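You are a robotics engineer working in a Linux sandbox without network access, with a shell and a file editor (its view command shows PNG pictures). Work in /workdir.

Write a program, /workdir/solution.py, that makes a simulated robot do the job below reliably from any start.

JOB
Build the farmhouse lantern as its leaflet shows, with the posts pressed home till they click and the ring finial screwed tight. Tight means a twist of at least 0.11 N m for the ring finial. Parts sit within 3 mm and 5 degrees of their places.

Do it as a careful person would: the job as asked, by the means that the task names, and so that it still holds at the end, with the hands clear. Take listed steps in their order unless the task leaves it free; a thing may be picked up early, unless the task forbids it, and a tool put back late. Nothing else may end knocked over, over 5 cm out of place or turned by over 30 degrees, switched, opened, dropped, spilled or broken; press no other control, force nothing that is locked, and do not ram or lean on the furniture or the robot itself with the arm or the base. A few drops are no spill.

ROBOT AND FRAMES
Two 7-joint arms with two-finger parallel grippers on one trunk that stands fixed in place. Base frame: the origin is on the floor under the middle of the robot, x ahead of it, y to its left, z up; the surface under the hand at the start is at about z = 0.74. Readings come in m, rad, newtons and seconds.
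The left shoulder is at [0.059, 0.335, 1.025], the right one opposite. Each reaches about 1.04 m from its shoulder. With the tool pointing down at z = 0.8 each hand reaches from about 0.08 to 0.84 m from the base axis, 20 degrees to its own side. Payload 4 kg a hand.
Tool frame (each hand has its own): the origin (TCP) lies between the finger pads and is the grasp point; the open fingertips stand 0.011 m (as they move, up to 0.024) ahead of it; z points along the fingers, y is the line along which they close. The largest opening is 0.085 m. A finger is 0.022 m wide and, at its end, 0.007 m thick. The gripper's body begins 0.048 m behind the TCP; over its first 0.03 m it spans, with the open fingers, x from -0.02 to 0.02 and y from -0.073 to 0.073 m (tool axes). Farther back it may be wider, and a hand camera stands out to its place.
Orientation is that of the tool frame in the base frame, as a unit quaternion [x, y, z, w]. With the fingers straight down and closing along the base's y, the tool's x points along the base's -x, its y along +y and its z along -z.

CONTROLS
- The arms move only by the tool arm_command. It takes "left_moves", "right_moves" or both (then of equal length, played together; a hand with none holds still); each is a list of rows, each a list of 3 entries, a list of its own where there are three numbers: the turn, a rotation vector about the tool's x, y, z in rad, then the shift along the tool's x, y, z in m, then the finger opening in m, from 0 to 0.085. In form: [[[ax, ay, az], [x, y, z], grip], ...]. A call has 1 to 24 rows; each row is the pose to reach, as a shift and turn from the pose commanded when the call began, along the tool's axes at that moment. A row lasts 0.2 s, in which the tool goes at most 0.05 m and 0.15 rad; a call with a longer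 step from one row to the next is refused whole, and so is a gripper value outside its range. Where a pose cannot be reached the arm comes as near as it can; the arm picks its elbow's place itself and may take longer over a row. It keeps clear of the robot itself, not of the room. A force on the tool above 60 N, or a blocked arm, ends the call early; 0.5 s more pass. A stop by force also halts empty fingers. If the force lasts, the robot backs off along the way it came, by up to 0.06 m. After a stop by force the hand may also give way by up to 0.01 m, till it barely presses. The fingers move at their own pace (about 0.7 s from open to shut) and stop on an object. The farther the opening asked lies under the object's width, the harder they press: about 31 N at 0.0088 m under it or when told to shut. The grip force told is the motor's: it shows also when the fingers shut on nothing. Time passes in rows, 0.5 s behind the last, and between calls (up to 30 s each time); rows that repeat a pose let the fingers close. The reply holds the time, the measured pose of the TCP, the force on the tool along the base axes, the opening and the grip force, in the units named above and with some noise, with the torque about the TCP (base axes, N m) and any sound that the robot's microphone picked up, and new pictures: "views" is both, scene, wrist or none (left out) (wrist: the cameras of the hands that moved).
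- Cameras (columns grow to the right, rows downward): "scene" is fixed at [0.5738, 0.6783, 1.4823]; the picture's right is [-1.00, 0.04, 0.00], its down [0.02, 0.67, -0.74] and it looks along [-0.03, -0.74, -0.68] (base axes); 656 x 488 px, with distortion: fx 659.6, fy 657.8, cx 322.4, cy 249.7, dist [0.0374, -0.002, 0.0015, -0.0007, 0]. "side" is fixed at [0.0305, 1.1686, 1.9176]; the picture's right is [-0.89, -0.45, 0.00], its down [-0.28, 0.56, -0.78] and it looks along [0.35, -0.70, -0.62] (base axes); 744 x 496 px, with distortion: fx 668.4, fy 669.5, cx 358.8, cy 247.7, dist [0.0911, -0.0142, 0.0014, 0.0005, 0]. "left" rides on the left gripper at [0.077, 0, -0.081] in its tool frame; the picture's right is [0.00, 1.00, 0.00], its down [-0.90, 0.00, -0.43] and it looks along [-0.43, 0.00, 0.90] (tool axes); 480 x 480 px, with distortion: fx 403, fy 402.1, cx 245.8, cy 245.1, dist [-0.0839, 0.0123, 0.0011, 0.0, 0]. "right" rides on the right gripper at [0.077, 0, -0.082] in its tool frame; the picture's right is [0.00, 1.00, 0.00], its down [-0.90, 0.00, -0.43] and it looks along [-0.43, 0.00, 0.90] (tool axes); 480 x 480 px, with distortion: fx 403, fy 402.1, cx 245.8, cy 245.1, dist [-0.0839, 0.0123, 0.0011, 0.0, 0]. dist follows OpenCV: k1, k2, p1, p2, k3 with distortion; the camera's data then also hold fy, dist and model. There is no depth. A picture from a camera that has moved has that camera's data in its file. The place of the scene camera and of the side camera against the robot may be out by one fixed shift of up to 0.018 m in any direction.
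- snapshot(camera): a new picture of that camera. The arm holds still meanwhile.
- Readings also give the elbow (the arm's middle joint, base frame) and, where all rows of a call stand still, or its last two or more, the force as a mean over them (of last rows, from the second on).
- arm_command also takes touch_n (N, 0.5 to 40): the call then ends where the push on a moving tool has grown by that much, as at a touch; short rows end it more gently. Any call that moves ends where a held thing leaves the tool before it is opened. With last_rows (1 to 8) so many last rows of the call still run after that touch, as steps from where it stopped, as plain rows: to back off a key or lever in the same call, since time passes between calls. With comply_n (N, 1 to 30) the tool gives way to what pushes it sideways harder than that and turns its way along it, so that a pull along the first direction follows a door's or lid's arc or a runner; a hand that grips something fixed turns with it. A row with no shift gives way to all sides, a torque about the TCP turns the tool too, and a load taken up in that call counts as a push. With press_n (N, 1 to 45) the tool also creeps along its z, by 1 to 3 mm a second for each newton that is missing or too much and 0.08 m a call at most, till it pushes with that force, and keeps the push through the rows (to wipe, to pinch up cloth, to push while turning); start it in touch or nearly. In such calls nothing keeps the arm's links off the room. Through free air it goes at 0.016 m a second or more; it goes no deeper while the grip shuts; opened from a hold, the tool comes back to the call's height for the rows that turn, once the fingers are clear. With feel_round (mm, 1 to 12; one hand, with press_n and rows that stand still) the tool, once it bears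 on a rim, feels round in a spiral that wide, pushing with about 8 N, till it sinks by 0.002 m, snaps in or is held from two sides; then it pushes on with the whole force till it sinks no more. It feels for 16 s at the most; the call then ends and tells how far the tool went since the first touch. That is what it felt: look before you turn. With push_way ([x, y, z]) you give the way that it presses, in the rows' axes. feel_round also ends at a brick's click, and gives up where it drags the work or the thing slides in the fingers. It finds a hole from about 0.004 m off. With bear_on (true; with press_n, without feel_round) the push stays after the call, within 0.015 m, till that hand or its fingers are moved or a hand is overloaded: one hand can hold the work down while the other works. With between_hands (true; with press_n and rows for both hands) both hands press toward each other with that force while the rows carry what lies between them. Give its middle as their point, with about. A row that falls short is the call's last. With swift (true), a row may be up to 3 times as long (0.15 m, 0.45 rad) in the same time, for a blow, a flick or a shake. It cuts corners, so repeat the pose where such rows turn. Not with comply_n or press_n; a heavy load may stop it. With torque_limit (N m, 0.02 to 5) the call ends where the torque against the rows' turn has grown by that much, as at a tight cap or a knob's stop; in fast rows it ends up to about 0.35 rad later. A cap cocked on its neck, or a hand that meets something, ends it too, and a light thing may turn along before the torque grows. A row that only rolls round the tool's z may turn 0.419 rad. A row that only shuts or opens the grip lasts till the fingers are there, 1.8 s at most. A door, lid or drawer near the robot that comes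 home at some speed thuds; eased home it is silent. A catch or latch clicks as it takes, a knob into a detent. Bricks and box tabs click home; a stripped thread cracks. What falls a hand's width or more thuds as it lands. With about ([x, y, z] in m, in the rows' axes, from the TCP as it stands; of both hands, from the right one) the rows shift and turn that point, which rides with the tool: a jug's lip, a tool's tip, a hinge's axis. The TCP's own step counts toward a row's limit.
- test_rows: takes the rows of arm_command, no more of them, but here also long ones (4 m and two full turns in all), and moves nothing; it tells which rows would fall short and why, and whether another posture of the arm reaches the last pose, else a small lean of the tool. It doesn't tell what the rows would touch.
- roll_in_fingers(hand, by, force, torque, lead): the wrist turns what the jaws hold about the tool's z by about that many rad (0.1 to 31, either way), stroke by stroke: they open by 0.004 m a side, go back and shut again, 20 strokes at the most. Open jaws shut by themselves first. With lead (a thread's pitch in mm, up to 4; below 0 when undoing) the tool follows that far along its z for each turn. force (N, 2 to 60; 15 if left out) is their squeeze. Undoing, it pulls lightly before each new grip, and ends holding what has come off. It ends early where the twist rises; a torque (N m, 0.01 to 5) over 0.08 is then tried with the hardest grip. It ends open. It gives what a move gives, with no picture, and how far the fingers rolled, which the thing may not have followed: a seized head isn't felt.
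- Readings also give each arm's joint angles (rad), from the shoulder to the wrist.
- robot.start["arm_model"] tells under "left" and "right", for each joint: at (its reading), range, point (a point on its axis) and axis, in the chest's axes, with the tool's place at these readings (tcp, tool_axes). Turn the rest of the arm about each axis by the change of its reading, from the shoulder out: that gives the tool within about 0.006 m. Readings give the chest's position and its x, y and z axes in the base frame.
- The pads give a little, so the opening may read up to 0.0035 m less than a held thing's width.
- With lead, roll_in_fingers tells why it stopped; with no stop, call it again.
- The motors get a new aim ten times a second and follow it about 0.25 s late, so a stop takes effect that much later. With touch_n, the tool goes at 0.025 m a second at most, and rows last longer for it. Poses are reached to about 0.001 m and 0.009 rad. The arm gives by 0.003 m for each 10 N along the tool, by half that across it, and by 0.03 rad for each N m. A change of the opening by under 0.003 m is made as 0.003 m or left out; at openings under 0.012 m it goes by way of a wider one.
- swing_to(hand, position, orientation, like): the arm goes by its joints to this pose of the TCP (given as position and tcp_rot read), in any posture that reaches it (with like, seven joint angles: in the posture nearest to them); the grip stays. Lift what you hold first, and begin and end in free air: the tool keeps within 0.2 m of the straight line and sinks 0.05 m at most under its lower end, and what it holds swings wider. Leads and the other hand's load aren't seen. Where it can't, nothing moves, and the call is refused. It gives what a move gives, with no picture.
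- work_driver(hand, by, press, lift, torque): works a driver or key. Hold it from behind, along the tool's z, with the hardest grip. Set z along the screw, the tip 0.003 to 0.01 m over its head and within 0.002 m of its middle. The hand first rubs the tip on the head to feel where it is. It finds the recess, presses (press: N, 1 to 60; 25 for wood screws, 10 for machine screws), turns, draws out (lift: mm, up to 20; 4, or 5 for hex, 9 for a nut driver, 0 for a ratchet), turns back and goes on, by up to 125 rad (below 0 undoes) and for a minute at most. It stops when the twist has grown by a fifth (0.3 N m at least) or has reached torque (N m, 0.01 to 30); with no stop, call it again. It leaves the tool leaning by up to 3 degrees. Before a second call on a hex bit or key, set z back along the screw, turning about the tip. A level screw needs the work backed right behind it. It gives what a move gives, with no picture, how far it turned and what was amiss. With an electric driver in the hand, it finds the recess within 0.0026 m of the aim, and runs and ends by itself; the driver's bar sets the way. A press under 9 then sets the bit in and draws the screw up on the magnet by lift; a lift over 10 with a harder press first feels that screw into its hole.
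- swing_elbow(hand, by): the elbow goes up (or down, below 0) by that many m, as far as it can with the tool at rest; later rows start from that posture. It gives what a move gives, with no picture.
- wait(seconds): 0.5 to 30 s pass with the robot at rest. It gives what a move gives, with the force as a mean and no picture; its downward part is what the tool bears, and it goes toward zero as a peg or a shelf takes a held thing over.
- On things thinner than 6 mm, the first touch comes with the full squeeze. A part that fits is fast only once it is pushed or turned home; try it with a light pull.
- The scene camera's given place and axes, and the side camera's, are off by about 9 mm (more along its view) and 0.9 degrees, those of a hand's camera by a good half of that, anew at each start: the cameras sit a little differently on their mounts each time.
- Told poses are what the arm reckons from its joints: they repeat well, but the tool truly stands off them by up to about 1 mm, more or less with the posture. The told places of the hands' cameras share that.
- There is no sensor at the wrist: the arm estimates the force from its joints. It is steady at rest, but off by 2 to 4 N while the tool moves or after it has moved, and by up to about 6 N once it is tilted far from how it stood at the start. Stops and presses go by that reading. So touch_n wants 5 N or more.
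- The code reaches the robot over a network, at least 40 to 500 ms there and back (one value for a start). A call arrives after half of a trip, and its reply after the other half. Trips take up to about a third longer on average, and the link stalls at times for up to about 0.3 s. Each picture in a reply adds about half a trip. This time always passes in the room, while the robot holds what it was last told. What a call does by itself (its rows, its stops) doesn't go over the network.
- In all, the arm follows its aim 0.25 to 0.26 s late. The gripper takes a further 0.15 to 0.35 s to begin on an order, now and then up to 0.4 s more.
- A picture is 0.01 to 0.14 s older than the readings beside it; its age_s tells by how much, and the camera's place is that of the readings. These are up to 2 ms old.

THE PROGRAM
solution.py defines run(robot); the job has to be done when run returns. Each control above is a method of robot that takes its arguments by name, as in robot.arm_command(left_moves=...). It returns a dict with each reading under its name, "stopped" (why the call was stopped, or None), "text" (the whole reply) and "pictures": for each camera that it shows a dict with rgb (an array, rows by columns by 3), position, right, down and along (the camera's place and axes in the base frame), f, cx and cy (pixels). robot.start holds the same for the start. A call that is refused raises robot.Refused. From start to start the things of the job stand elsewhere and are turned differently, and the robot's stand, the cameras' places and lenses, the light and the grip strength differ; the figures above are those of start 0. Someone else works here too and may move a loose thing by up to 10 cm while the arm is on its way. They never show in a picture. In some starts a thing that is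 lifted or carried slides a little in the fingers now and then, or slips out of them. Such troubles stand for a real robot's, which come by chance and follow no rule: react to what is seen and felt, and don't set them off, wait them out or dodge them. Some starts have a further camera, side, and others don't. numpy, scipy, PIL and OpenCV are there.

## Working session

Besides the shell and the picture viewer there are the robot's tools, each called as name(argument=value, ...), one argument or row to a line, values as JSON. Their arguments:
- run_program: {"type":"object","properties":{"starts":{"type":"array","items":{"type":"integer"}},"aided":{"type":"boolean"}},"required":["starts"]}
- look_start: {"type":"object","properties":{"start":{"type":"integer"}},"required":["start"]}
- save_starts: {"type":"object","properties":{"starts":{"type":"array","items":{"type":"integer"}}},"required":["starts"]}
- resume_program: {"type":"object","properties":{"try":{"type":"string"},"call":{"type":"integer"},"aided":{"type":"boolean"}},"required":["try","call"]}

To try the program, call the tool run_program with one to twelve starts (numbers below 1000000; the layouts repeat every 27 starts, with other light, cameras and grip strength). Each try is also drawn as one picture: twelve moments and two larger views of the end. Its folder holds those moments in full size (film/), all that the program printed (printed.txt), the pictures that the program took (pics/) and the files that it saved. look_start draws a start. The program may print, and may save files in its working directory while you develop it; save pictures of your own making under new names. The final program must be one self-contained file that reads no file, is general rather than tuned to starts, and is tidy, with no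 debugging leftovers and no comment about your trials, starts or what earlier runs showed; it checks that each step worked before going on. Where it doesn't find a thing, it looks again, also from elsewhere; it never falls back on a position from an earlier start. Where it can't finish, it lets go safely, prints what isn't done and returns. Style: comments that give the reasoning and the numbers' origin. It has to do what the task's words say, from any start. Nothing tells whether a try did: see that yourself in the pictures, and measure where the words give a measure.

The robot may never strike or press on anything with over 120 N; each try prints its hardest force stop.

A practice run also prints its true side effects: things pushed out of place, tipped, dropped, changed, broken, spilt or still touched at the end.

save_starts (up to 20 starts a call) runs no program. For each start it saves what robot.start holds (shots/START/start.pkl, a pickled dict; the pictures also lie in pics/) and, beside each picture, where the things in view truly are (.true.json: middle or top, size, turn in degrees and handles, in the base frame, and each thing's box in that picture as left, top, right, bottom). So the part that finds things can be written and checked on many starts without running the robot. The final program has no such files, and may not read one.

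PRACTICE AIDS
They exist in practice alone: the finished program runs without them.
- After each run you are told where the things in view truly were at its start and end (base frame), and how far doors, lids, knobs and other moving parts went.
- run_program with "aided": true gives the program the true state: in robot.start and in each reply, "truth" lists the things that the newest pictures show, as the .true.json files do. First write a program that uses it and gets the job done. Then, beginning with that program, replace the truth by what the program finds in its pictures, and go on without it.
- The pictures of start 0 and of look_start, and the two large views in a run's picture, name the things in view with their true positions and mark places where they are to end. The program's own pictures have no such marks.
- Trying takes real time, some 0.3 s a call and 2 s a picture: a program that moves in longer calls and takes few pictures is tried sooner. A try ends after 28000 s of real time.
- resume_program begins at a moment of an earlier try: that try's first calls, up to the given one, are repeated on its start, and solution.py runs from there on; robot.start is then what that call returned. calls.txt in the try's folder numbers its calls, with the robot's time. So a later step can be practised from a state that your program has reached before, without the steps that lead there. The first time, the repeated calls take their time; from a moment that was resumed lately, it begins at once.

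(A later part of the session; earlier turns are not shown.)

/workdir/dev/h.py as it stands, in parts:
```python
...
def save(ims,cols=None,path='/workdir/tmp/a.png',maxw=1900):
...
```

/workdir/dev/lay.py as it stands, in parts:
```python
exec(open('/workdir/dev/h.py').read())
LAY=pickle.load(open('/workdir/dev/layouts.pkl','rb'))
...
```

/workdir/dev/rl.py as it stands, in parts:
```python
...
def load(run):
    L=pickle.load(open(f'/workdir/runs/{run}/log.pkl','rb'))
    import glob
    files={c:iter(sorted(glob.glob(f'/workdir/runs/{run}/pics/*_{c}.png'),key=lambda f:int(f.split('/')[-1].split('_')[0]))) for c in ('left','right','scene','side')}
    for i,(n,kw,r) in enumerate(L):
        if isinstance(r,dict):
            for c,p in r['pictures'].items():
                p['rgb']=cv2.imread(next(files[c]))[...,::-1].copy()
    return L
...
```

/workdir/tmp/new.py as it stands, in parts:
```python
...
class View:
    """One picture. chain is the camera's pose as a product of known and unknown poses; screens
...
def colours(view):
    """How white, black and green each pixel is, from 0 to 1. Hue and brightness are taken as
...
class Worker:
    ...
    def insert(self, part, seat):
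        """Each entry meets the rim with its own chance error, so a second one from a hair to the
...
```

```bash
cd /workdir; grep -v "^\[[0-9]* [0-9]*s\]      " runs/020_start0/log.txt | cut -c1-200 | grep -v done; grep -h "sink False\|snap\|posture off" runs/020_start{0,21,105}/log.txt | cut -c1-170; sed -n '/done: pressing post 4/,$p' runs/020_start105/log.txt | grep -v "viewpoint\|arm_command" | cut -c1-200 | head -70
```

```text
[153 259s] post 2: the post is no longer where it was
[143 242s]      arm_command left  ['heard: snap'] F [0.0, 1.6, 25.0]
[192 316s]      arm_command left  ['heard: snap'] F [-2.5, 0.7, 24.4]
[226 358s]      arm_command left  ['heard: snap'] F [-4.5, 1.6, 26.4]
[261 404s]      arm_command left  ['heard: snap'] F [-3.5, 1.0, 25.8]
[133 234s]      arm_command left  ['heard: snap'] F [-2.2, 4.1, 25.5]
[168 280s]      arm_command left  ['heard: snap'] F [-1.8, 1.9, 24.4]
[202 324s]      arm_command left  ['heard: snap'] F [-4.6, 4.4, 26.7]
[237 371s]      arm_command left  ['heard: snap'] F [-3.0, 3.4, 26.8]
[133 271s]      sink False feet [0.29 0.09 2.42] turn [-0.02 -0.04 -0.13]
[138 279s]      sink False feet [-0.12 -0.03  2.42] turn [-0.13 -0.04  0.32]
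[154 304s]      arm_command left  ['heard: snap'] F [-1.5, 2.2, 25.7]
[189 362s]      arm_command left  ['heard: snap'] F [-0.7, 0.5, 26.0]
[223 415s]      arm_command left  ['heard: snap'] F [-5.2, 3.0, 26.8]
[258 472s]      arm_command left  ['heard: snap'] F [-3.9, 3.1, 26.5]
[259 474s] done: pressing post 4 home
[263 482s]      approach left take lean 22 cam 91 at [0.52 0.36 0.88] | leave lean 22 cam 90 at [0.66 0.04 0.9 ]
[266 490s]      refine panel edges 0.87 colour [0.75 0.92] moved [ 0.01 -0.37 -0.48  1.14  1.58  0.11] vs truth [-0.7  2.7  0.3] tilt 0.3/0
[268 493s]      refine panel edges 0.87 colour [0.73 0.91] moved [-0.01  0.06 -0.    0.01 -0.    0.24] vs truth [-0.6  2.7  0.6] tilt 0.2/0
[270 497s]      refine panel edges 0.88 colour [0.78 0.85] moved [ 0.02 -0.02 -0.15  0.33  0.35  0.09] vs truth [-0.3  3.   0.6] tilt 0.2/0
[273 502s]      take width 6.1 in hand [ 0.    0.03  0.   -0.2   0.    0.25]
[277 508s]      measure panel agree 0.89 lantern 0.94 own [ 0.1  -0.13 -0.07 -1.46 -0.1   0.31] base [-0.03 -0.02  0.04 -0.66 -0.17  0.01] 0.3s
[277 508s]      align feet [  1.39  -1.78 176.51] turn [ 0.03 -0.02 -0.05] vs truth [0.2 1.6 0.6] tilt 0.1/0
[283 515s]      measure panel agree 0.86 lantern 0.93 own [-0.07  0.07 -0.06 -0.85 -0.11  0.6 ] base [ 0.05  0.02 -0.07 -0.17 -0.35 -0.84] 0.3s
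[283 515s]      align feet [ -0.31   0.17 133.79] turn [ 0.13 -0.01  0.08] vs truth [-0.5  1.  -1.1] tilt 0.2/0
[288 528s]      sink True feet [-0.21 -0.8   1.49] turn [-0.21  0.14 -0.03]
[292 533s]      measure panel agree 0.83 lantern 0.93 own [ 0.39 -0.06  0.73  0.67  0.1  -0.9 ] base [-0.03  0.05  0.04  0.11 -0.58  0.49] 0.3s
[292 533s] done: panel 1
[294 538s]      approach left take lean 7 cam 90 at [0.65 0.36 0.88] | leave lean 7 cam 0 at [ 0.61 -0.02  0.91]
[296 546s]      refine panel edges 0.95 colour [0.73 1.  ] moved [ 0.04  0.08  0.05 -0.14 -0.39  0.26] vs truth [-0.7  2.5  0.4] tilt 0.2/0
[298 548s]      refine panel edges 0.92 colour [0.72 1.  ] moved [-0.01  0.04  0.   -0.23  1.81  0.26] vs truth [-0.5  0.7  0.7] tilt 0.3/0
[300 552s]      refine panel edges 0.95 colour [0.84 0.92] moved [-0.05 -0.01 -0.2  -0.08 -0.45 -0.12] vs truth [-0.4  1.   0.5] tilt 0.3/0
[302 556s]      take width 6.1 in hand [0.   0.01 0.   0.71 0.   0.51]
[306 562s]      measure panel agree 0.81 lantern 0.90 own [ 0.1   0.18 -0.19 -1.21 -0.13 -0.91] base [ 0.04 -0.08  0.04  0.35  0.83  0.56] 0.3s
[306 562s]      align feet [ -0.39  -1.58 207.22] turn [-1.   0.4  0.4] vs truth [-1.1  0.1  1.2] tilt 1.0/1
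[312 570s]      measure panel agree 0.80 lantern 0.91 own [-0.06  0.03  0.05 -0.07 -0.09  0.36] base [-0.01 -0.02 -0.04  0.62  0.15 -0.15] 0.3s
[312 570s]      align feet [  0.37   0.34 133.67] turn [-0.33 -0.15  0.06] vs truth [0.  0.2 0.5] tilt 0.4/0
[317 583s]      sink True feet [-0.09 -0.46  1.01] turn [ 0.13 -0.15  0.06]
[321 587s]      measure panel agree 0.60 lantern 0.93 own [-0.44 -0.12 -0.24  0.34 -0.58 -0.08] base [-0.04  0.03 -0.    0.02 -0.21  0.5 ] 0.3s
[321 587s] done: panel 2
[323 594s]      approach left take lean 7 cam 90 at [0.59 0.35 0.88] | leave lean 7 cam 0 at [0.61 0.09 0.91]
[324 594s]      refine panel edges 0.95 colour [0.7 1. ] moved [ 0.01  0.21 -0.14 -0.17 -3.16 -0.16] vs truth [-1.2  2.8  0.1] tilt 0.3/0
[326 598s]      refine panel edges 0.92 colour [0.72 1.  ] moved [-0.02  0.04  0.04 -0.33  2.33  0.26] vs truth [-0.9  0.5  0.3] tilt 0.3/0
[328 601s]      refine panel edges 0.94 colour [0.88 0.93] moved [-0.06 -0.07 -0.28 -0.32 -0.65  0.29] vs truth [-0.5  1.1  0.6] tilt 0.3/0
[330 606s]      take width 6.1 in hand [ 0.   -0.05  0.    1.26  0.    0.2 ]
[333 611s]      measure panel agree 0.89 lantern 0.93 own [ 0.21 -0.1  -0.2  -0.61 -0.04 -1.03] base [-0.03 -0.01 -0.04  0.   -0.38 -0.27] 0.3s
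[333 611s]      align feet [ -0.51   0.67 208.94] turn [ 0.25 -0.27  0.19] vs truth [-0.7 -0.2  0.5] tilt 0.4/0
[339 619s]      measure panel agree 0.86 lantern 0.93 own [-0.17  0.11  0.13 -0.11 -0.17  0.44] base [ 0.01  0.02  0.01 -0.07 -0.09 -0.01] 0.3s
[339 619s]      align feet [  0.51  -0.33 133.67] turn [-0.11  0.2  -0.44] vs truth [-0.1  0.7  1. ] tilt 0.2/0
[344 633s]      sink True feet [ 0.61 -0.2   0.5 ] turn [-0.11  0.12  0.14]
[348 637s]      measure panel agree 0.72 lantern 0.94 own [ 0.08  0.43  0.08 -0.42 -0.09 -0.07] base [ 0.08 -0.03  0.02  0.13  0.55  0.08] 0.3s
[348 637s] done: panel 3
[349 642s]      approach left take lean 0 cam 90 at [0.72 0.36 0.88] | leave lean 0 cam -90 at [0.56 0.04 0.91]
[352 653s]      refine panel edges 0.91 colour [0.77 1.  ] moved [-0.02  0.21  0.46 -0.67  0.26  0.29] vs truth [-0.6  1.2  0.4] tilt 0.2/0
[354 656s]      refine panel edges 0.93 colour [0.83 1.  ] moved [-0.01 -0.01  0.   -0.09 -0.47  0.02] vs truth [-0.5  1.6  0.4] tilt 0.2/0
[356 659s]      refine panel edges 0.93 colour [0.8  0.95] moved [-0.02  0.02 -0.09 -0.09 -0.12  0.09] vs truth [-0.5  1.7  0.5] tilt 0.2/0
[358 664s]      take width 5.5 in hand [ 0.   -0.29  0.    0.27  0.    0.19]
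[362 673s]      measure panel agree 0.79 lantern 0.88 own [ 0.14 -0.03 -0.02 -1.14 -0.08 -0.42] base [-0.03  0.01  0.03  0.04 -0.56 -1.05] 0.3s
[362 673s]      align feet [  0.43   1.43 208.03] turn [ 0.16 -0.08  0.02] vs truth [ 0.2 -0.6 -0.4] tilt 0.2/0
[368 682s]      measure panel agree 0.75 lantern 0.88 own [-0.08  0.09 -0.   -0.08 -0.04 -0.1 ] base [-0.03  0.01 -0.   -0.21 -0.31  0.91] 0.3s
[368 682s]      align feet [  0.41   0.51 133.06] turn [ 0.11 -0.01  0.03] vs truth [ 0.1 -0.8  0.5] tilt 0.2/0
[373 695s]      sink True feet [ 0.31 -0.54  0.9 ] turn [-0.22 -0.01  0.03]
[377 699s]      measure panel agree 0.64 lantern 0.89 own [ 0.18 -0.16  0.22 -0.14 -0.19  0.03] base [0.01 0.   0.06 0.16 0.35 0.3 ] 0.3s
[377 699s] done: panel 4
[381 715s]      approach right take lean 7 cam 8 at [ 0.69 -0.35  0.78] | leave lean 7 cam 0 at [ 0.61 -0.02  0.93]
[385 729s]      refine top frame edges 0.98 colour [0.88 0.79] moved [-0.25  0.09  0.04  0.43  0.28  1.19] vs truth [ 0.2  0.8 -0.5] tilt 0.3/0
[387 732s]      refine top frame edges 0.97 colour [0.71 0.65] moved [-0.16 -0.28 -0.04  0.08 -0.04  0.11] vs truth [ 0.1  0.8 -0.4] tilt 0.6/0
[389 735s]      refine top frame edges 0.95 colour [0.56 0.48] moved [ 0.28 -0.53 -0.01 -0.14  0.59 -0.39] vs truth [ 0.4  0.3 -0.8] tilt 0.9/0
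[391 739s]      take width 28.1 in hand [ 0.   -0.53  0.    0.82  0.    0.21]
[395 743s]      measure top frame agree 0.97 lantern 0.91 own [-0.82  0.91 -0.26 -0.2  -0.21 -0.25] base [ 0.    0.   -0.01  0.44  0.73 -0.59] 0.3s
[395 743s]      align feet [ 1.3  -0.57 79.87] turn [ 0.79  0.41 -0.1 ] vs truth [ 1.5 -0.2 -1.2] tilt 0.8/1
[401 752s]      measure top frame agree 0.97 lantern 0.91 own [-0.06 -0.03  0.03 -0.06 -0.05  0.18] base [-0.04 -0.   -0.1  -1.05 -0.35  0.09] 0.4s
[401 752s]      align feet [ 0.44  0.25 14.21] turn [ 0.11  0.03 -0.11] vs truth [-0.4  0.  -1. ] tilt 0.1/0
[405 759s]      sink True feet [ 0.34 -0.65 -0.44] turn [ 0.11  0.03 -0.11]
[409 763s]      measure top frame agree 0.97 lantern 0.89 own [-0.05 -0.05 -0.02  0.29  0.2   0.01] base [-0.01  0.01  0.03  0.26 -0.12  0.68] 0.3s
[409 763s] done: top frame
[411 770s]      approach right take lean 7 cam 28 at [ 0.5  -0.33  0.82] | leave lean 7 cam 0 at [0.61 0.04 0.98]
[412 770s]      refine roof edges 0.78 colour [0.95 0.94] moved [-0.13 -0.01  0.    0.53  0.29  0.18] vs truth [-0.   0.3 -0. ] tilt 0.1/0
[414 774s]      refine roof edges 0.81 colour [0.95 0.89] moved [ 0.   -0.03 -0.04 -0.45  0.05 -0.01] vs truth [ 0.4  0.5 -0. ] tilt 0.1/0
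[416 777s]      refine roof edges 0.78 colour [0.96 0.82] moved [ 0.04 -0.05  0.02 -0.1   0.03 -0.2 ] vs truth [ 0.6  0.5 -0.2] tilt 0.1/0
[418 782s]      take width 31.9 in hand [ 0.   -0.17  0.   -0.36  0.    1.08]
[422 788s]      measure roof agree 0.85 lantern 0.90 own [-0.14 -0.37 -0.08  0.54 -0.34 -0.59] base [-0.04  0.05 -0.06 -0.03 -0.23 -1.04] 0.4s
[422 788s]      align feet [-0.58  1.17 64.06] turn [ 0.05 -0.23  0.42] vs truth [ 0.3  0.3 -0.5] tilt 0.3/0
[428 795s]      measure roof agree 0.85 lantern 0.92 own [-0.23  0.03 -0.02 -0.06 -0.32  0.13] base [ 0.03 -0.01  0.1  -0.21  0.34  0.05] 0.4s
[428 795s]      align feet [-0.5  -0.46 12.02] turn [ 0.27 -0.33 -0.1 ] vs truth [-0.1  0.5 -0.6] tilt 0.5/0
```

```bash
cd /workdir; ls old runs | tr '\n' ' '; echo; grep -h "slides\|left the tool" runs/020_start*/log.txt | cut -c1-120; sed -n '/pressing post 1 home/,/post 2: the/p' runs/020_start0/log.txt | cut -c1-220; grep -A8 "post 2: the" runs/020_start0/log.txt | cut -c1-200
```

```text
old: a_geom.py b_view.py exp16.py  runs: 003_start0 004_start0 005_start0 006_start21 007_start21 008_start21 009_start21 010_start21 011_start21 012_start21 013_start21 014_start21 015_start21 016_start100 016_start101 016_start102 016_start103 017_start0 017_start21 018_start21 019_start21 020_start0 020_start104 020_start105 020_start21 
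[133 290s]      slides [-0.19 -0.07  0.6   1.06  0.11 -2.43] 0.1s
[218 347s]      slides [-0.41 -0.15  0.2  -1.55 -0.45 14.48] 0.1s
[144 244s] done: pressing post 1 home
[147 250s]      approach left take lean 30 cam -25 at [0.77 0.13 0.89] | leave lean 30 cam -0 at [ 0.71 -0.12  0.9 ]
[147 250s]      viewpoint right lean 75 cam 40 at [ 0.59 -0.2   0.85] 0.2s
[149 254s]      refine post edges 0.48 colour [0.49 1.  ] moved [ 0.02  0.07 -0.41 -1.75 -0.46  0.7 ] vs truth [ 3.4  0.7 -0.4] tilt 0.0/0
[151 256s]      refine post edges 0.46 colour [0.4 1. ] moved [-0.04 -0.    1.6  -1.06  4.51 -0.05] vs truth [ 2.4 -3.9 -0.5] tilt 0.0/0
[153 259s]      refine post edges 0.54 colour [0.37 0.96] moved [-0.04 -0.02 -0.97  3.88  1.17  0.14] vs truth [-1.6 -3.4 -0.3] tilt 0.1/0
[153 259s] post 2: the post is no longer where it was
[153 259s] post 2: the post is no longer where it was
[158 270s]      seek post 1 1.6s vs truth [-0.2 -0.2 -0.5] tilt 0.0/0
[160 276s]      approach left take lean 30 cam 0 at [0.76 0.12 0.89] | leave lean 30 cam -0 at [ 0.71 -0.12  0.9 ]
[160 276s]      viewpoint right lean 75 cam 40 at [ 0.59 -0.2   0.85] 0.2s
[162 278s]      refine post edges 0.84 colour [0.75 1.  ] moved [ 0.01  0.03 -0.41 -0.13  0.32 -0.  ] vs truth [-0.1 -0.5 -0.5] tilt 0.0/0
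[164 280s]      refine post edges 0.88 colour [0.78 1.  ] moved [ 0.06 -0.    0.    0.1   0.42  0.05] vs truth [-0.2 -0.8 -0.4] tilt 0.1/0
[166 282s]      refine post edges 0.92 colour [0.65 0.98] moved [-0.12  0.06 -0.09  0.15 -0.27  0.01] vs truth [-0.4 -0.7 -0.4] tilt 0.1/0
[169 286s]      take width 19.9 in hand [ 0.   -0.4   0.   -0.63  0.    0.41]
[173 290s]      measure post agree 0.89 lantern 0.92 own [ 0.47  0.3   0.12  0.49  0.31 -0.63] base [ 0.07 -0.03  0.05 -0.58 -0.11  0.2 ] 0.1s
```

```bash
cd /workdir; for r in runs/01[0-6]*; do echo $r $(grep -c fork $r/solution.py) $(wc -l < $r/solution.py); done; f=$(grep -l "fork" runs/*/solution.py | tail -1); echo $f; sed -n '/^def run/,$p' $f | cut -c1-220 | head -70
```

```text
runs/010_start21 0 321
runs/011_start21 0 333
runs/012_start21 0 323
runs/013_start21 0 316
runs/014_start21 0 315
runs/015_start21 0 318
runs/016_start100 0 336
runs/016_start101 0 336
runs/016_start102 0 336
runs/016_start103 0 336
```

```bash
cd /workdir; sed -n '/^def run/,$p' runs/015_start21/solution.py | cut -c1-240 | head -50; tail -32 runs/015_start21/printed.txt | cut -c1-200
```

```text
def run(robot):
    G=Rig(robot);L,R=G.L,G.R;R.g=0.06
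    def rep(r):
        L.snap('turned');f=G.tr('ring finial')[0]
        print(round(heading(R.T[:3,0])/DEG,1),'z',r['right_position'][2],'Mz',r['right_moment'][2],'Fz',r['right_force'][2],r['right_opening'],f[0][2],f[1],[G.tr(n)[0][1] for n in('roof disc','lantern roof','top frame','lantern base')],[l f
    def regrip():
        L.snap('x');(c,yaw,t),=G.tr('ring finial')
        yaw=100+wrap(yaw-100,180)
        T=tool([c[0],c[1],c[2]+0.012],yaw,0)
        d=wrap(heading(T[:3,0])-heading(R.T[:3,0])-np.pi*0.8)+np.pi*0.8
        R.cmd([[[0,0,-d*j/12],[0,0,0],0.06] for j in range(1,13)])
        R.go(T);R.grip(0.0)
    regrip();rep(R.cmd([[[0,0,np.pi*j/12],[0,0,0],0.0] for j in range(1,13)]));R.grip(0.06)
    regrip()
    for k in range(3):
        r=R.cmd([[[0,0,np.pi/2*j/24],[0,0,0],0.0] for j in range(1,25)],press_n=12,torque_limit=0.3);rep(r)
        if r['stopped']: break
    rep(G.call('wait',seconds=0.5));R.grip(0.02);rep(G.call('wait',seconds=0.5));R.grip(0.0)
    for j in range(22):
        r=R.cmd([[[0,0,0],[0,0,0],0.0]]*2+[[[0,0,5*DEG],[0,0,0],0.0]]*4,press_n=30);rep(r)
    R.grip(0.06)
    G.call('wait',seconds=1);R.say('wait');L.snap('more');print(G.tr('ring finial'),G.tr('lantern roof'),G.tr('lantern base'))
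    R.rel([0,0,0.06])
    del SHOTS[:-3];dump()
grip t 443.4 [0.6112, -0.0153, 1.0233] F [0.4, 0.8, 0.0] M [-0.04, 0.05, 0.14] o 0.0605 0.2  
grip t 449.7 [0.6114, -0.015, 1.0225] F [0.8, 0.7, -1.5] M [-0.21, -0.06, 0.11] o 0.0067 23.2  
105.0 z 1.0221 Mz 0.24 Fz 1.7 0.0071 1.01 -75.0 [-90.0, 179.0, 179.0, -90.0] [] stopped in row 17 (right hand): the torque grew by the amoun
105.0 z 1.0221 Mz 0.26 Fz 1.7 0.0071 1.01 -75.0 [-90.0, 179.0, 179.0, -90.0] [] 
grip t 457.4 [0.6112, -0.015, 1.0221] F [-0.3, 0.4, 1.4] M [0.14, -0.07, 0.24] o 0.0199 0.0  
105.0 z 1.0221 Mz 0.24 Fz 1.4 0.0199 1.01 -75.0 [-90.0, 179.0, 179.0, -90.0] [] 
grip t 460.1 [0.6112, -0.015, 1.0221] F [-0.1, 0.3, 1.4] M [0.14, -0.05, 0.25] o 0.0067 24.1  
100.6 z 1.0211 Mz 0.25 Fz 29.4 0.0076 1.01 -78.0 [-90.0, 178.0, 179.0, -90.0] [] 
95.6 z 1.021 Mz 0.33 Fz 29.8 0.0076 1.01 -83.0 [-90.0, 178.0, 179.0, -90.0] [] 
90.5 z 1.021 Mz 0.51 Fz 29.7 0.0076 1.01 -88.0 [-91.0, 178.0, 179.0, -90.0] [] 
85.8 z 1.021 Mz 0.61 Fz 29.9 0.008 1.01 -92.0 [-91.0, 178.0, 179.0, -90.0] [] 
81.0 z 1.0209 Mz 0.61 Fz 30.5 0.008 1.01 -96.0 [-91.0, 178.0, 179.0, -90.0] [] 
76.0 z 1.0209 Mz 0.82 Fz 30.5 0.0084 1.01 -100.0 [-91.0, 178.0, 179.0, -90.0] [] 
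71.0 z 1.0209 Mz 0.84 Fz 30.0 0.0088 1.01 -104.0 [-91.0, 178.0, 179.0, -90.0] [] 
66.4 z 1.0208 Mz 0.88 Fz 29.7 0.0092 1.01 -107.0 [-91.0, 177.0, 179.0, -90.0] [] 
61.7 z 1.0208 Mz 0.93 Fz 30.2 0.0101 1.01 -110.0 [-92.0, 177.0, 179.0, -91.0] [] 
56.5 z 1.0208 Mz 0.95 Fz 29.6 0.0111 1.01 -113.0 [-92.0, 177.0, 178.0, -91.0] [] 
51.6 z 1.0208 Mz 0.92 Fz 30.1 0.0124 1.01 -114.0 [-92.0, 177.0, 178.0, -91.0] [] 
46.5 z 1.0206 Mz 0.89 Fz 29.5 0.0145 1.01 -115.0 [-92.0, 177.0, 178.0, -91.0] [] 
41.3 z 1.0204 Mz 0.76 Fz 30.4 0.0151 1.01 -119.0 [-95.0, 174.0, 175.0, -94.0] [] 
36.2 z 1.0185 Mz 0.8 Fz 27.8 0.0172 1.01 -119.0 [-95.0, 174.0, 175.0, -94.0] [] 
30.8 z 1.0126 Mz 0.51 Fz 28.1 0.0195 1.01 -120.0 [-96.0, 173.0, 174.0, -95.0] [] 
26.1 z 1.0074 Mz 0.63 Fz 28.5 0.0221 1.01 -120.0 [-96.0, 173.0, 174.0, -95.0] [] 
22.6 z 1.0073 Mz 1.6 Fz 29.4 0.0239 1.01 -121.0 [-96.0, 173.0, 174.0, -95.0] [] 
17.7 z 1.0069 Mz 1.48 Fz 29.1 0.0275 1.01 -122.0 [-96.0, 172.0, 174.0, -95.0] [] 
11.7 z 1.0062 Mz 0.99 Fz 29.0 0.0323 1.01 -123.0 [-97.0, 172.0, 174.0, -95.0] [] 
6.9 z 1.0055 Mz 1.08 Fz 29.3 0.0357 1.01 -123.0 [-97.0, 172.0, 173.0, -96.0] [] 
1.8 z 1.0047 Mz 0.9 Fz 30.6 0.0389 1.01 -123.0 [-97.0, 172.0, 173.0, -96.0] [] 
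-3.4 z 1.0038 Mz 0.82 Fz 30.1 0.0416 1.011 -124.0 [-98.0, 171.0, 173.0, -96.0] [] 
grip t 508.3 [0.6051, -0.0067, 1.0083] F [0.0, -1.5, -0.3] M [0.25, 0.05, 0.13] o 0.0601 0.1  ["right hand out of reach, approached as far as the arm can: row 1 (row 1: the arm can't take that pose fr
wait t 509.9 [0.605, -0.0067, 1.0085] F [0.0, -1.6, -0.3] M [0.26, 0.06, 0.14] o 0.0601 0.1  
[([0.607, -0.003, 1.01], -130.0, 0)] [([0.607, -0.003, 0.949], 166.0, 0)] [([0.606, -0.003, 0.761], -103.0, 0)]
```

```bash
cd /workdir; for r in 012 013 014; do echo == $r; sed -n '/^def run/,$p' runs/${r}_start21/solution.py | cut -c1-200 | grep -v "^        print\|def rep" | head -24; tail -16 runs/${r}_start21/printed.txt | cut -c1-170; done
```

```text
== 012
def run(robot):
    G=Rig(robot);L,R=G.L,G.R;R.g=0.06
    B=np.array([0.61,-0.015,0.773]);S=np.array([0.61124,-0.01576,0.9723])
    L.snap('x');print(G.tr('lantern roof'),G.tr('top frame'),G.tr('lantern base'))
    L.go(shift(-0.03,0.08,0.05)@L.T)
    g=tool([0,0,0.002],0,10)@shift(0,0,-0.0207)
    F=upright([0.505,0.103,0.757],-30*DEG)
    L.swing(up(F@g,0.25));L.go(up(F@g,0.07));L.grip(0.07);L.snap('disc pre');L.go(F@g);L.grip(0.0);L.go(up(F@g,0.05));L.snap('held disc');print(G.tr('roof disc'))
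    L.go(up(F@g,0.27))
    T=upright(S,-30*DEG)@g
    L.go(up(T,0.055));L.go(up(T,0.022),hold=2);L.snap('disc above');R.snap('disc side');print(G.tr('roof disc'))
    L.rel([0,0,-0.028],n=10,touch_n=6);L.say('touch');R.snap('disc touch');print(G.tr('roof disc'))
    L.grip(0.07);L.go(up(L.T,0.05));L.snap('disc in');R.snap('disc in');print(G.tr('roof disc'))
    L.grip(0.085);L.swing(tool([0.5,0.2,1.05],0,20));L.swing(L.view(B+[0,0,0.225],0.19,-65,85),10)
    R.go(shift(-0.03,-0.08,0.05)@R.T)
    g=tool([0,0,0.0165],0,0)@shift(0,0,-0.024)
    F=upright([0.50015,-0.1329,0.749],90*DEG)
    R.swing(up(shift(-0.03,-0.05,0)@F@g,0.25));R.go(up(F@g,0.07));R.grip(0.035);R.snap('fin pre');R.go(F@g);R.grip(0.0);R.go(up(F@g,0.05));R.snap('held fin');print(G.tr('ring finial'))
    R.go(up(F@g,0.27))
    T=upright(S+[0,0,0.010],120*DEG)@g
    R.go(up(T,0.03));R.go(up(T,0.012),hold=2);R.snap('fin above');L.snap('fin side');print(G.tr('ring finial'));R.say('above')
    R.rel([0,0,-0.015],n=8,touch_n=6);R.say('touch');L.snap('fin touch');print(G.tr('ring finial'))
    for k in range(10):
        r=R.cmd([[[0,0,np.pi*j/12],[0,0,0],0.0] for j in range(1,13)],press_n=6,torque_limit=0.2);R.say('turned');print(r['stopped'],r['right_joint angles'][6])
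grip t 293.6 [0.6117, -0.017, 1.0184] F [-0.1, 1.3, -0.3] M [-0.21, -0.1, 0.16] o 0.0191 23.9  
turned t 298.9 [0.6117, -0.017, 1.0183] F [-1.1, -2.1, 8.6] M [0.12, -0.08, 0.06] o 0.0189 24.2  
None -1.536
[([0.612, -0.017, 1.014], -58.0, 0)] [([0.612, -0.017, 0.949], 180.0, 0)] [([0.611, -0.015, 0.761], -90.0, 0)]
grip t 301.1 [0.6115, -0.017, 1.0184] F [-0.8, -1.8, 1.2] M [0.1, -0.13, 0.05] o 0.0605 0.1  
[([0.612, -0.017, 1.014], -58.0, 0)]
grip t 306.9 [0.6115, -0.0167, 1.0128] F [0.1, 0.8, -1.2] M [-0.24, -0.03, 0.17] o 0.0221 23.7  
turned t 312.2 [0.6118, -0.017, 1.0115] F [-0.4, -2.3, 5.5] M [0.19, 0.15, 0.02] o 0.0221 24.2  
None -1.553
[([0.612, -0.017, 1.014], 123.0, 0)] [([0.612, -0.017, 0.949], 180.0, 0)] [([0.611, -0.015, 0.761], -90.0, 0)]
grip t 314.3 [0.6118, -0.0171, 1.0116] F [0.9, -1.8, -0.3] M [0.17, 0.12, 0.02] o 0.0601 0.1  
[([0.612, -0.017, 1.014], 123.0, 0)]
grip t 319.7 [0.6118, -0.017, 1.0073] F [0.1, 1.0, -0.6] M [-0.06, -0.13, 0.13] o 0.0221 23.9  
turned t 321.9 [0.6112, -0.0172, 1.007] F [1.4, 1.4, -0.2] M [-0.09, 0.2, 0.11] o 0.0221 23.4 stopped in row 4 (right hand): the torque grew by the amount asked; the comm
stopped in row 4 (right hand): the torque grew by the amount asked; the commanded pose is now the measured one 0.654
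[([0.611, -0.017, 1.014], 76.0, 0)] [([0.611, -0.017, 0.949], -180.0, 0)] [([0.611, -0.015, 0.761], -90.0, 0)]
== 013
def run(robot):
    G=Rig(robot);L,R=G.L,G.R;R.g=0.06
    R.grip(0.06);R.rel([0,0,0.03])
    for k in range(14):
        L.snap('x');(c,yaw,t),=G.tr('ring finial')
        yaw=120+wrap(yaw-120,180)
        T=tool([c[0],c[1],c[2]+0.014],yaw,0)
        d=wrap(heading(T[:3,0])-heading(R.T[:3,0])-np.pi*0.8)+np.pi*0.8
        if k: R.cmd([[[0,0,-d*j/9],[0,0,0],0.06] for j in range(1,10)])
        R.go(T);R.grip(0.0)
        r=R.cmd([[[0,0,np.pi*j/12],[0,0,0.0005*j/12],0.0] for j in range(1,13)],torque_limit=0.2);R.say('turned');print(r['stopped'],r['right_joint angles'][6])
        L.snap('turned');print(G.tr('ring finial'),G.tr('lantern roof'),G.tr('lantern base'))
        if r['stopped']: break
        R.grip(0.06)
    print(r['text'][:1500])
    for k in range(3):
        G.call('wait',seconds=1);R.say('wait')
    for k in range(14):
        r=R.cmd([[[0,0,0.06],[0,0,0],0.0]]*4);R.say('more');L.snap('more');print(round(heading(R.T[:3,0])/DEG,1),G.tr('ring finial'),G.tr('lantern roof'),G.tr('lantern base'))
    R.grip(0.06);G.call('wait',seconds=1);R.say('wait');L.snap('more');print(G.tr('ring finial'),G.tr('lantern roof'),G.tr('lantern base'))
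    R.rel([0,0,0.06])
    dump()
3.7 [([0.611, -0.015, 1.011], -176.0, 0)] [([0.611, -0.015, 0.949], 178.0, 0)] [([0.611, -0.015, 0.761], -90.0, 0)]
more t 417.0 [0.6113, -0.0152, 1.0243] F [-0.1, 1.6, -0.5] M [-0.37, -0.12, 0.21] o 0.0067 24.1  
0.1 [([0.611, -0.015, 1.011], -180.0, 0)] [([0.611, -0.015, 0.949], 178.0, 0)] [([0.611, -0.015, 0.761], -90.0, 0)]
more t 418.7 [0.6113, -0.0152, 1.0243] F [0.1, 0.3, -1.2] M [-0.17, 0.02, 0.25] o 0.0067 23.5  
-3.4 [([0.611, -0.015, 1.011], 177.0, 0)] [([0.611, -0.015, 0.949], 178.0, 0)] [([0.611, -0.015, 0.761], -90.0, 0)]
more t 420.3 [0.6113, -0.0153, 1.0243] F [-0.8, 1.4, -1.2] M [-0.17, -0.11, 0.17] o 0.0067 23.6  
-6.9 [([0.611, -0.015, 1.011], 173.0, 0)] [([0.611, -0.015, 0.949], 178.0, 0)] [([0.611, -0.015, 0.761], -90.0, 0)]
more t 421.9 [0.6113, -0.0153, 1.0243] F [0.9, 0.8, -1.0] M [-0.16, 0.12, 0.26] o 0.0067 24.0  
-10.1 [([0.611, -0.015, 1.011], 170.0, 0)] [([0.611, -0.015, 0.949], 178.0, 0)] [([0.611, -0.015, 0.761], -90.0, 0)]
more t 423.5 [0.6113, -0.0153, 1.0243] F [-0.1, 0.0, -0.6] M [0.0, -0.07, 0.21] o 0.0067 24.2  
-13.6 [([0.611, -0.015, 1.011], 166.0, 0)] [([0.611, -0.015, 0.949], 178.0, 0)] [([0.611, -0.015, 0.761], -90.0, 0)]
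more t 425.1 [0.6113, -0.0153, 1.0243] F [0.3, -0.2, 0.9] M [0.02, 0.08, 0.03] o 0.0067 23.9  
-17.0 [([0.611, -0.015, 1.011], 163.0, 0)] [([0.611, -0.015, 0.949], 178.0, 0)] [([0.611, -0.015, 0.761], -90.0, 0)]
grip t 427.1 [0.6114, -0.0154, 1.0243] F [0.4, -0.3, 0.9] M [0.02, 0.06, 0.04] o 0.0601 0.1  
wait t 428.7 [0.6114, -0.0154, 1.0243] F [0.3, -0.3, 0.9] M [0.02, 0.06, 0.04] o 0.0601 0.0  
[([0.611, -0.015, 1.011], 163.0, 0)] [([0.611, -0.015, 0.949], 178.0, 0)] [([0.611, -0.015, 0.761], -90.0, 0)]
== 014
def run(robot):
    G=Rig(robot);L,R=G.L,G.R;R.g=0.06
    n=0
    for k in range(6):
        L.snap('x');(c,yaw,t),=G.tr('ring finial')
        yaw=100+wrap(yaw-100,180)
        T=tool([c[0],c[1],c[2]+0.014],yaw,0)
        d=wrap(heading(T[:3,0])-heading(R.T[:3,0])-np.pi*0.8)+np.pi*0.8
        R.cmd([[[0,0,-d*j/12],[0,0,0],0.06] for j in range(1,13)])
        R.go(T);R.grip(0.0)
        for j in range(18):
            r=R.cmd([[[0,0,np.pi/18],[0,0,0.0005/18],0.0]]*4);L.snap('turned')
            f=G.tr('ring finial')[0]
            print(round(heading(R.T[:3,0])/DEG,1),'Mz',r['right_moment'][2],'Fz',r['right_force'][2],r['right_opening'],f[0][2],f[1],[G.tr(n)[0][1] for n in('roof disc','lantern roof','top frame','lan
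            if r['right_moment'][2]>0.45 or n: n+=1
            if n>5: break
        R.grip(0.06)
        if n>5: break
    G.call('wait',seconds=1);R.say('wait');L.snap('more');print(G.tr('ring finial'),G.tr('lantern roof'),G.tr('lantern base'))
    R.rel([0,0,0.06])
    del SHOTS[:-3];dump()
43.1 Mz 0.33 Fz 1.2 0.0071 1.01 -136.0 [-141.0, 128.0, 129.0, -140.0] []
33.1 Mz 0.34 Fz -0.7 0.0071 1.01 -146.0 [-150.0, 119.0, 120.0, -149.0] []
23.3 Mz 0.29 Fz 0.7 0.0071 1.01 -156.0 [-159.0, 109.0, 111.0, -158.0] []
13.1 Mz 0.41 Fz 0.0 0.0071 1.01 -166.0 [-169.0, 100.0, 101.0, -168.0] []
3.3 Mz 0.45 Fz 0.1 0.0071 1.01 -176.0 [-178.0, 90.0, 91.0, -178.0] []
-6.8 Mz 0.46 Fz -0.3 0.0071 1.01 174.0 [172.0, 81.0, 82.0, 173.0] []
-16.9 Mz 0.31 Fz 0.7 0.0071 1.01 164.0 [162.0, 71.0, 72.0, 163.0] []
grip t 505.0 [0.61, -0.0137, 1.0236] F [-1.1, 0.5, 1.0] M [-0.06, -0.19, 0.11] o 0.0605 0.0  
grip t 511.6 [0.6092, -0.0141, 1.0243] F [-0.7, -1.0, -0.5] M [0.16, -0.09, 0.12] o 0.0067 23.7  
154.3 Mz 0.3 Fz -0.7 0.0071 1.01 155.0 [154.0, 62.0, 64.0, 154.0] []
144.3 Mz 0.4 Fz -1.7 0.0071 1.01 145.0 [144.0, 53.0, 54.0, 145.0] []
134.5 Mz 0.37 Fz -0.4 0.0071 1.01 135.0 [134.0, 43.0, 44.0, 135.0] []
124.2 Mz 0.51 Fz -0.9 0.0071 1.01 125.0 [125.0, 33.0, 35.0, 125.0] []
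grip t 519.7 [0.6088, -0.0141, 1.0244] F [-0.3, 0.9, -1.4] M [-0.09, -0.05, 0.22] o 0.0596 0.1  
wait t 521.3 [0.6088, -0.0141, 1.0244] F [-0.3, 0.9, -1.3] M [-0.09, -0.03, 0.22] o 0.0596 0.0  
[([0.609, -0.014, 1.01], 125.0, 0)] [([0.609, -0.014, 0.949], 33.0, 0)] [([0.609, -0.014, 0.761], 125.0, 0)]
```

```bash
cd /workdir; for s in 0 21 105; do sed -n '/done: candle holder/,/done: wreath/p' runs/020_start$s/log.txt | grep -v "viewpoint\|done" | cut -c1-190; echo; done; for k in "candle holder" candle post panel "top frame" roof disc; do echo $k pick: $(grep -h "refine $k edges" runs/020_*/log.txt | sed 's/.*edges \([0-9.]*\).*/\1/' | sort | sed -n '1,5p;$p' | tr '\n' ' ') gauge: $(grep -h "measure $k agree" runs/020_*/log.txt | sed 's/.*agree \([0-9.]*\).*/\1/' | sort | sed -n '1,5p;$p'| tr '\n' ' '); done
```

```text
[53 127s]      approach right take lean 0 cam -15 at [ 0.67 -0.29  0.78] | leave lean 0 cam -0 at [ 0.66 -0.1   0.81]
[56 134s]      refine wreath edges 0.59 colour [0.87 0.94] moved [-0.01 -0.02 -0.   -1.08  0.82  0.23] vs truth [-0.4  0.1  1. ] tilt 0.0/0
[58 136s]      refine wreath edges 0.56 colour [0.87 0.87] moved [-0.    0.    0.   -0.24 -0.5   0.2 ] vs truth [-0.1  0.6  1.2] tilt 0.0/0
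[60 139s]      refine wreath edges 0.38 colour [0.67 0.65] moved [ 0.02  0.02  0.   -3.55 -0.25 -0.41] vs truth [ 3.4 -0.1  0.8] tilt 0.0/0
[63 142s]      take width 17.3 in hand [ 0.   -0.14  0.   -0.14  0.    0.18]
[66 144s]      measure wreath agree 0.44 lantern 0.97 own [ 0.21  0.37 -0.02 -0.25 -0.26 -0.47] base [ 0.01 -0.03  0.12  0.01 -0.25  0.19] 0.1s
[66 144s]      align feet [ 0.28  0.91 44.01] turn [-0.08  0.23 -0.  ] vs truth [-0.7  1.   1.5] tilt 0.3/0
[72 148s]      measure wreath agree 0.46 lantern 0.97 own [-0.41  0.88 -0.07 -0.88  0.48 -0.23] base [ 0.01 -0.03 -0.06  0.    0.07 -0.14] 0.1s
[72 148s]      align feet [-0.77 -1.19 20.29] turn [0.69 0.73 0.  ] vs truth [-1.7  0.1  0.7] tilt 1.0/1
[75 152s]      sink True feet [-0.25  0.39 12.47] turn [ 0.11  0.16 -0.  ]
[79 155s]      measure wreath agree 0.49 lantern 0.85 own [-1.01 -1.28 -0.    0.48  1.43 -0.09] base [-0.03  0.02 -0.01  0.15  0.19  0.15] 0.1s

[47 119s]      approach right take lean 0 cam 30 at [ 0.63 -0.17  0.78] | leave lean 0 cam 45 at [0.58 0.01 0.81]
[49 126s]      refine wreath edges 0.50 colour [0.74 0.95] moved [ 0.   -0.   -0.    2.31  3.13 -0.33] vs truth [ 1.2  3.6 -0.9] tilt 0.0/0
[51 128s]      refine wreath edges 0.48 colour [0.76 0.88] moved [ 0.01 -0.   -0.   -0.43 -0.32 -0.03] vs truth [ 1.   3.1 -0.9] tilt 0.0/0
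[53 131s]      refine wreath edges 0.42 colour [0.72 0.75] moved [ 0.   -0.   -0.    0.44 -0.45 -0.35] vs truth [ 1.6  2.9 -1.3] tilt 0.0/0
[55 134s]      take width 18.5 in hand [ 0.   -0.14  0.    0.42  0.    0.54]
[59 137s]      measure wreath agree 0.38 lantern 0.92 own [ 0.39 -2.04 -0.05  0.59 -0.22 -2.16] base [-0.   -0.02  0.01  0.39 -0.38  0.21] 0.1s
[59 137s]      align feet [-0.51 -0.07 45.41] turn [0.41 1.94 0.  ] vs truth [ 0.4 -0.1  0.6] tilt 2.0/0
[65 141s]      measure wreath agree 0.33 lantern 0.93 own [ 0.11 -0.65 -0.03  0.43  0.05  0.13] base [-0.03  0.01 -0.    0.05  0.16 -0.04] 0.1s
[65 141s]      align feet [-0.23  0.62 19.56] turn [-0.05  0.57  0.  ] vs truth [ 0.4  0.6 -0.3] tilt 0.6/2
[68 145s]      sink True feet [ 0.68  0.21 12.81] turn [-0.25 -0.21  0.  ]
[72 148s]      measure wreath agree 0.48 lantern 0.85 own [-2.08 -1.81  0.   -1.1  -0.31 -0.95] base [ 0.03 -0.    0.01 -0.22  0.35  0.44] 0.1s

[54 145s]      approach right take lean 0 cam 30 at [ 0.59 -0.09  0.78] | leave lean 0 cam 60 at [0.58 0.05 0.81]
[57 154s]      refine wreath edges 0.57 colour [0.91 0.93] moved [-0.01  0.04 -0.    0.9   0.67  0.32] vs truth [0.8 2.6 0.3] tilt 0.0/0
[59 157s]      refine wreath edges 0.55 colour [0.93 0.88] moved [-0.   -0.   -0.    0.17 -0.58  0.14] vs truth [1.3 2.2 0.4] tilt 0.0/0
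[61 161s]      refine wreath edges 0.50 colour [0.86 0.74] moved [ 0.01 -0.02  0.   -0.52  0.38 -0.21] vs truth [0.6 2.3 0.2] tilt 0.0/0
[63 165s]      take width 18.3 in hand [ 0.   -0.34  0.   -0.94  0.    0.97]
[66 167s]      measure wreath agree 0.42 lantern 0.93 own [ 0.6  -0.91 -0.05  1.02 -0.47 -0.46] base [-0.02 -0.13 -0.01 -0.35  0.3  -0.32] 0.1s
[66 167s]      align feet [-1.14  0.03 43.91] turn [0.7 1.2 0. ] vs truth [-0.7  0.5  0.3] tilt 1.4/0
[72 174s]      measure wreath agree 0.43 lantern 0.95 own [-0.1   0.24 -0.01  0.06 -0.26 -0.18] base [-0.02  0.02  0.03  0.24 -0.08 -0.08] 0.1s
[72 174s]      align feet [-0.    0.45 20.91] turn [ 0.   -0.31  0.  ] vs truth [-0.5  0.7  0.3] tilt 0.3/1
[75 179s]      sink True feet [ 0.14 -0.09 12.39] turn [-0.12  0.16  0.  ]
[79 182s]      measure wreath agree 0.49 lantern 0.88 own [-3.07 -0.88  0.    0.02  1.53  0.87] base [ 0.01  0.02  0.01 -0.1  -0.2   0.14] 0.1s

candle holder pick: 0.76 0.80 0.82 0.84 0.91 0.95 gauge: 0.60 0.62 0.62 0.64 0.70 0.91
candle pick: 0.83 0.84 0.85 0.86 0.87 0.94 gauge: 0.71 0.72 0.73 0.75 0.75 0.93
post pick: 0.46 0.48 0.54 0.84 0.84 0.97 gauge: 0.74 0.83 0.83 0.84 0.84 0.96
panel pick: 0.53 0.55 0.56 0.56 0.63 0.95 gauge: 0.53 0.56 0.57 0.60 0.63 0.94
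top frame pick: 0.66 0.94 0.95 0.96 0.97 0.98 gauge: 0.90 0.93 0.97 0.97 0.97 0.98
roof pick: 0.78 0.78 0.79 0.80 0.81 0.84 gauge: 0.82 0.83 0.83 0.85 0.85 0.87
disc pick: 0.77 0.80 0.82 0.82 0.84 0.91 gauge: 0.57 0.59 0.60 0.62 0.64 0.78
```

```bash
cd /workdir; cat > tmp/t.py <<'E'
import sys;sys.path.insert(0,'dev')
exec(open('dev/h.py').read())
from rl import load
ims=[]
for run,ns in (('020_start21',(49,53,64,65,72)),('020_start0',(56,60,71,72,79))):
    L=load(run)
    for n in ns:
        p=list(L[n][2]['pictures'].values())[0];v=View(p,[np.eye(4)]);g=colours(v)['green']
        ys,xs=np.nonzero(cv2.erode((g>0.5).astype(np.uint8),np.ones((3,3))))
        cx,cy=int(np.median(xs)),int(np.median(ys));x0=np.clip(cx-150,0,180);y0=np.clip(cy-130,0,220)
        ims.append(np.vstack([p['rgb'][y0:y0+260,x0:x0+300],np.repeat((g*255).astype(np.uint8)[y0:y0+260,x0:x0+300,None],3,2)]))
save(ims,5)
E
python3 tmp/t.py
```

```text
(no output)
```

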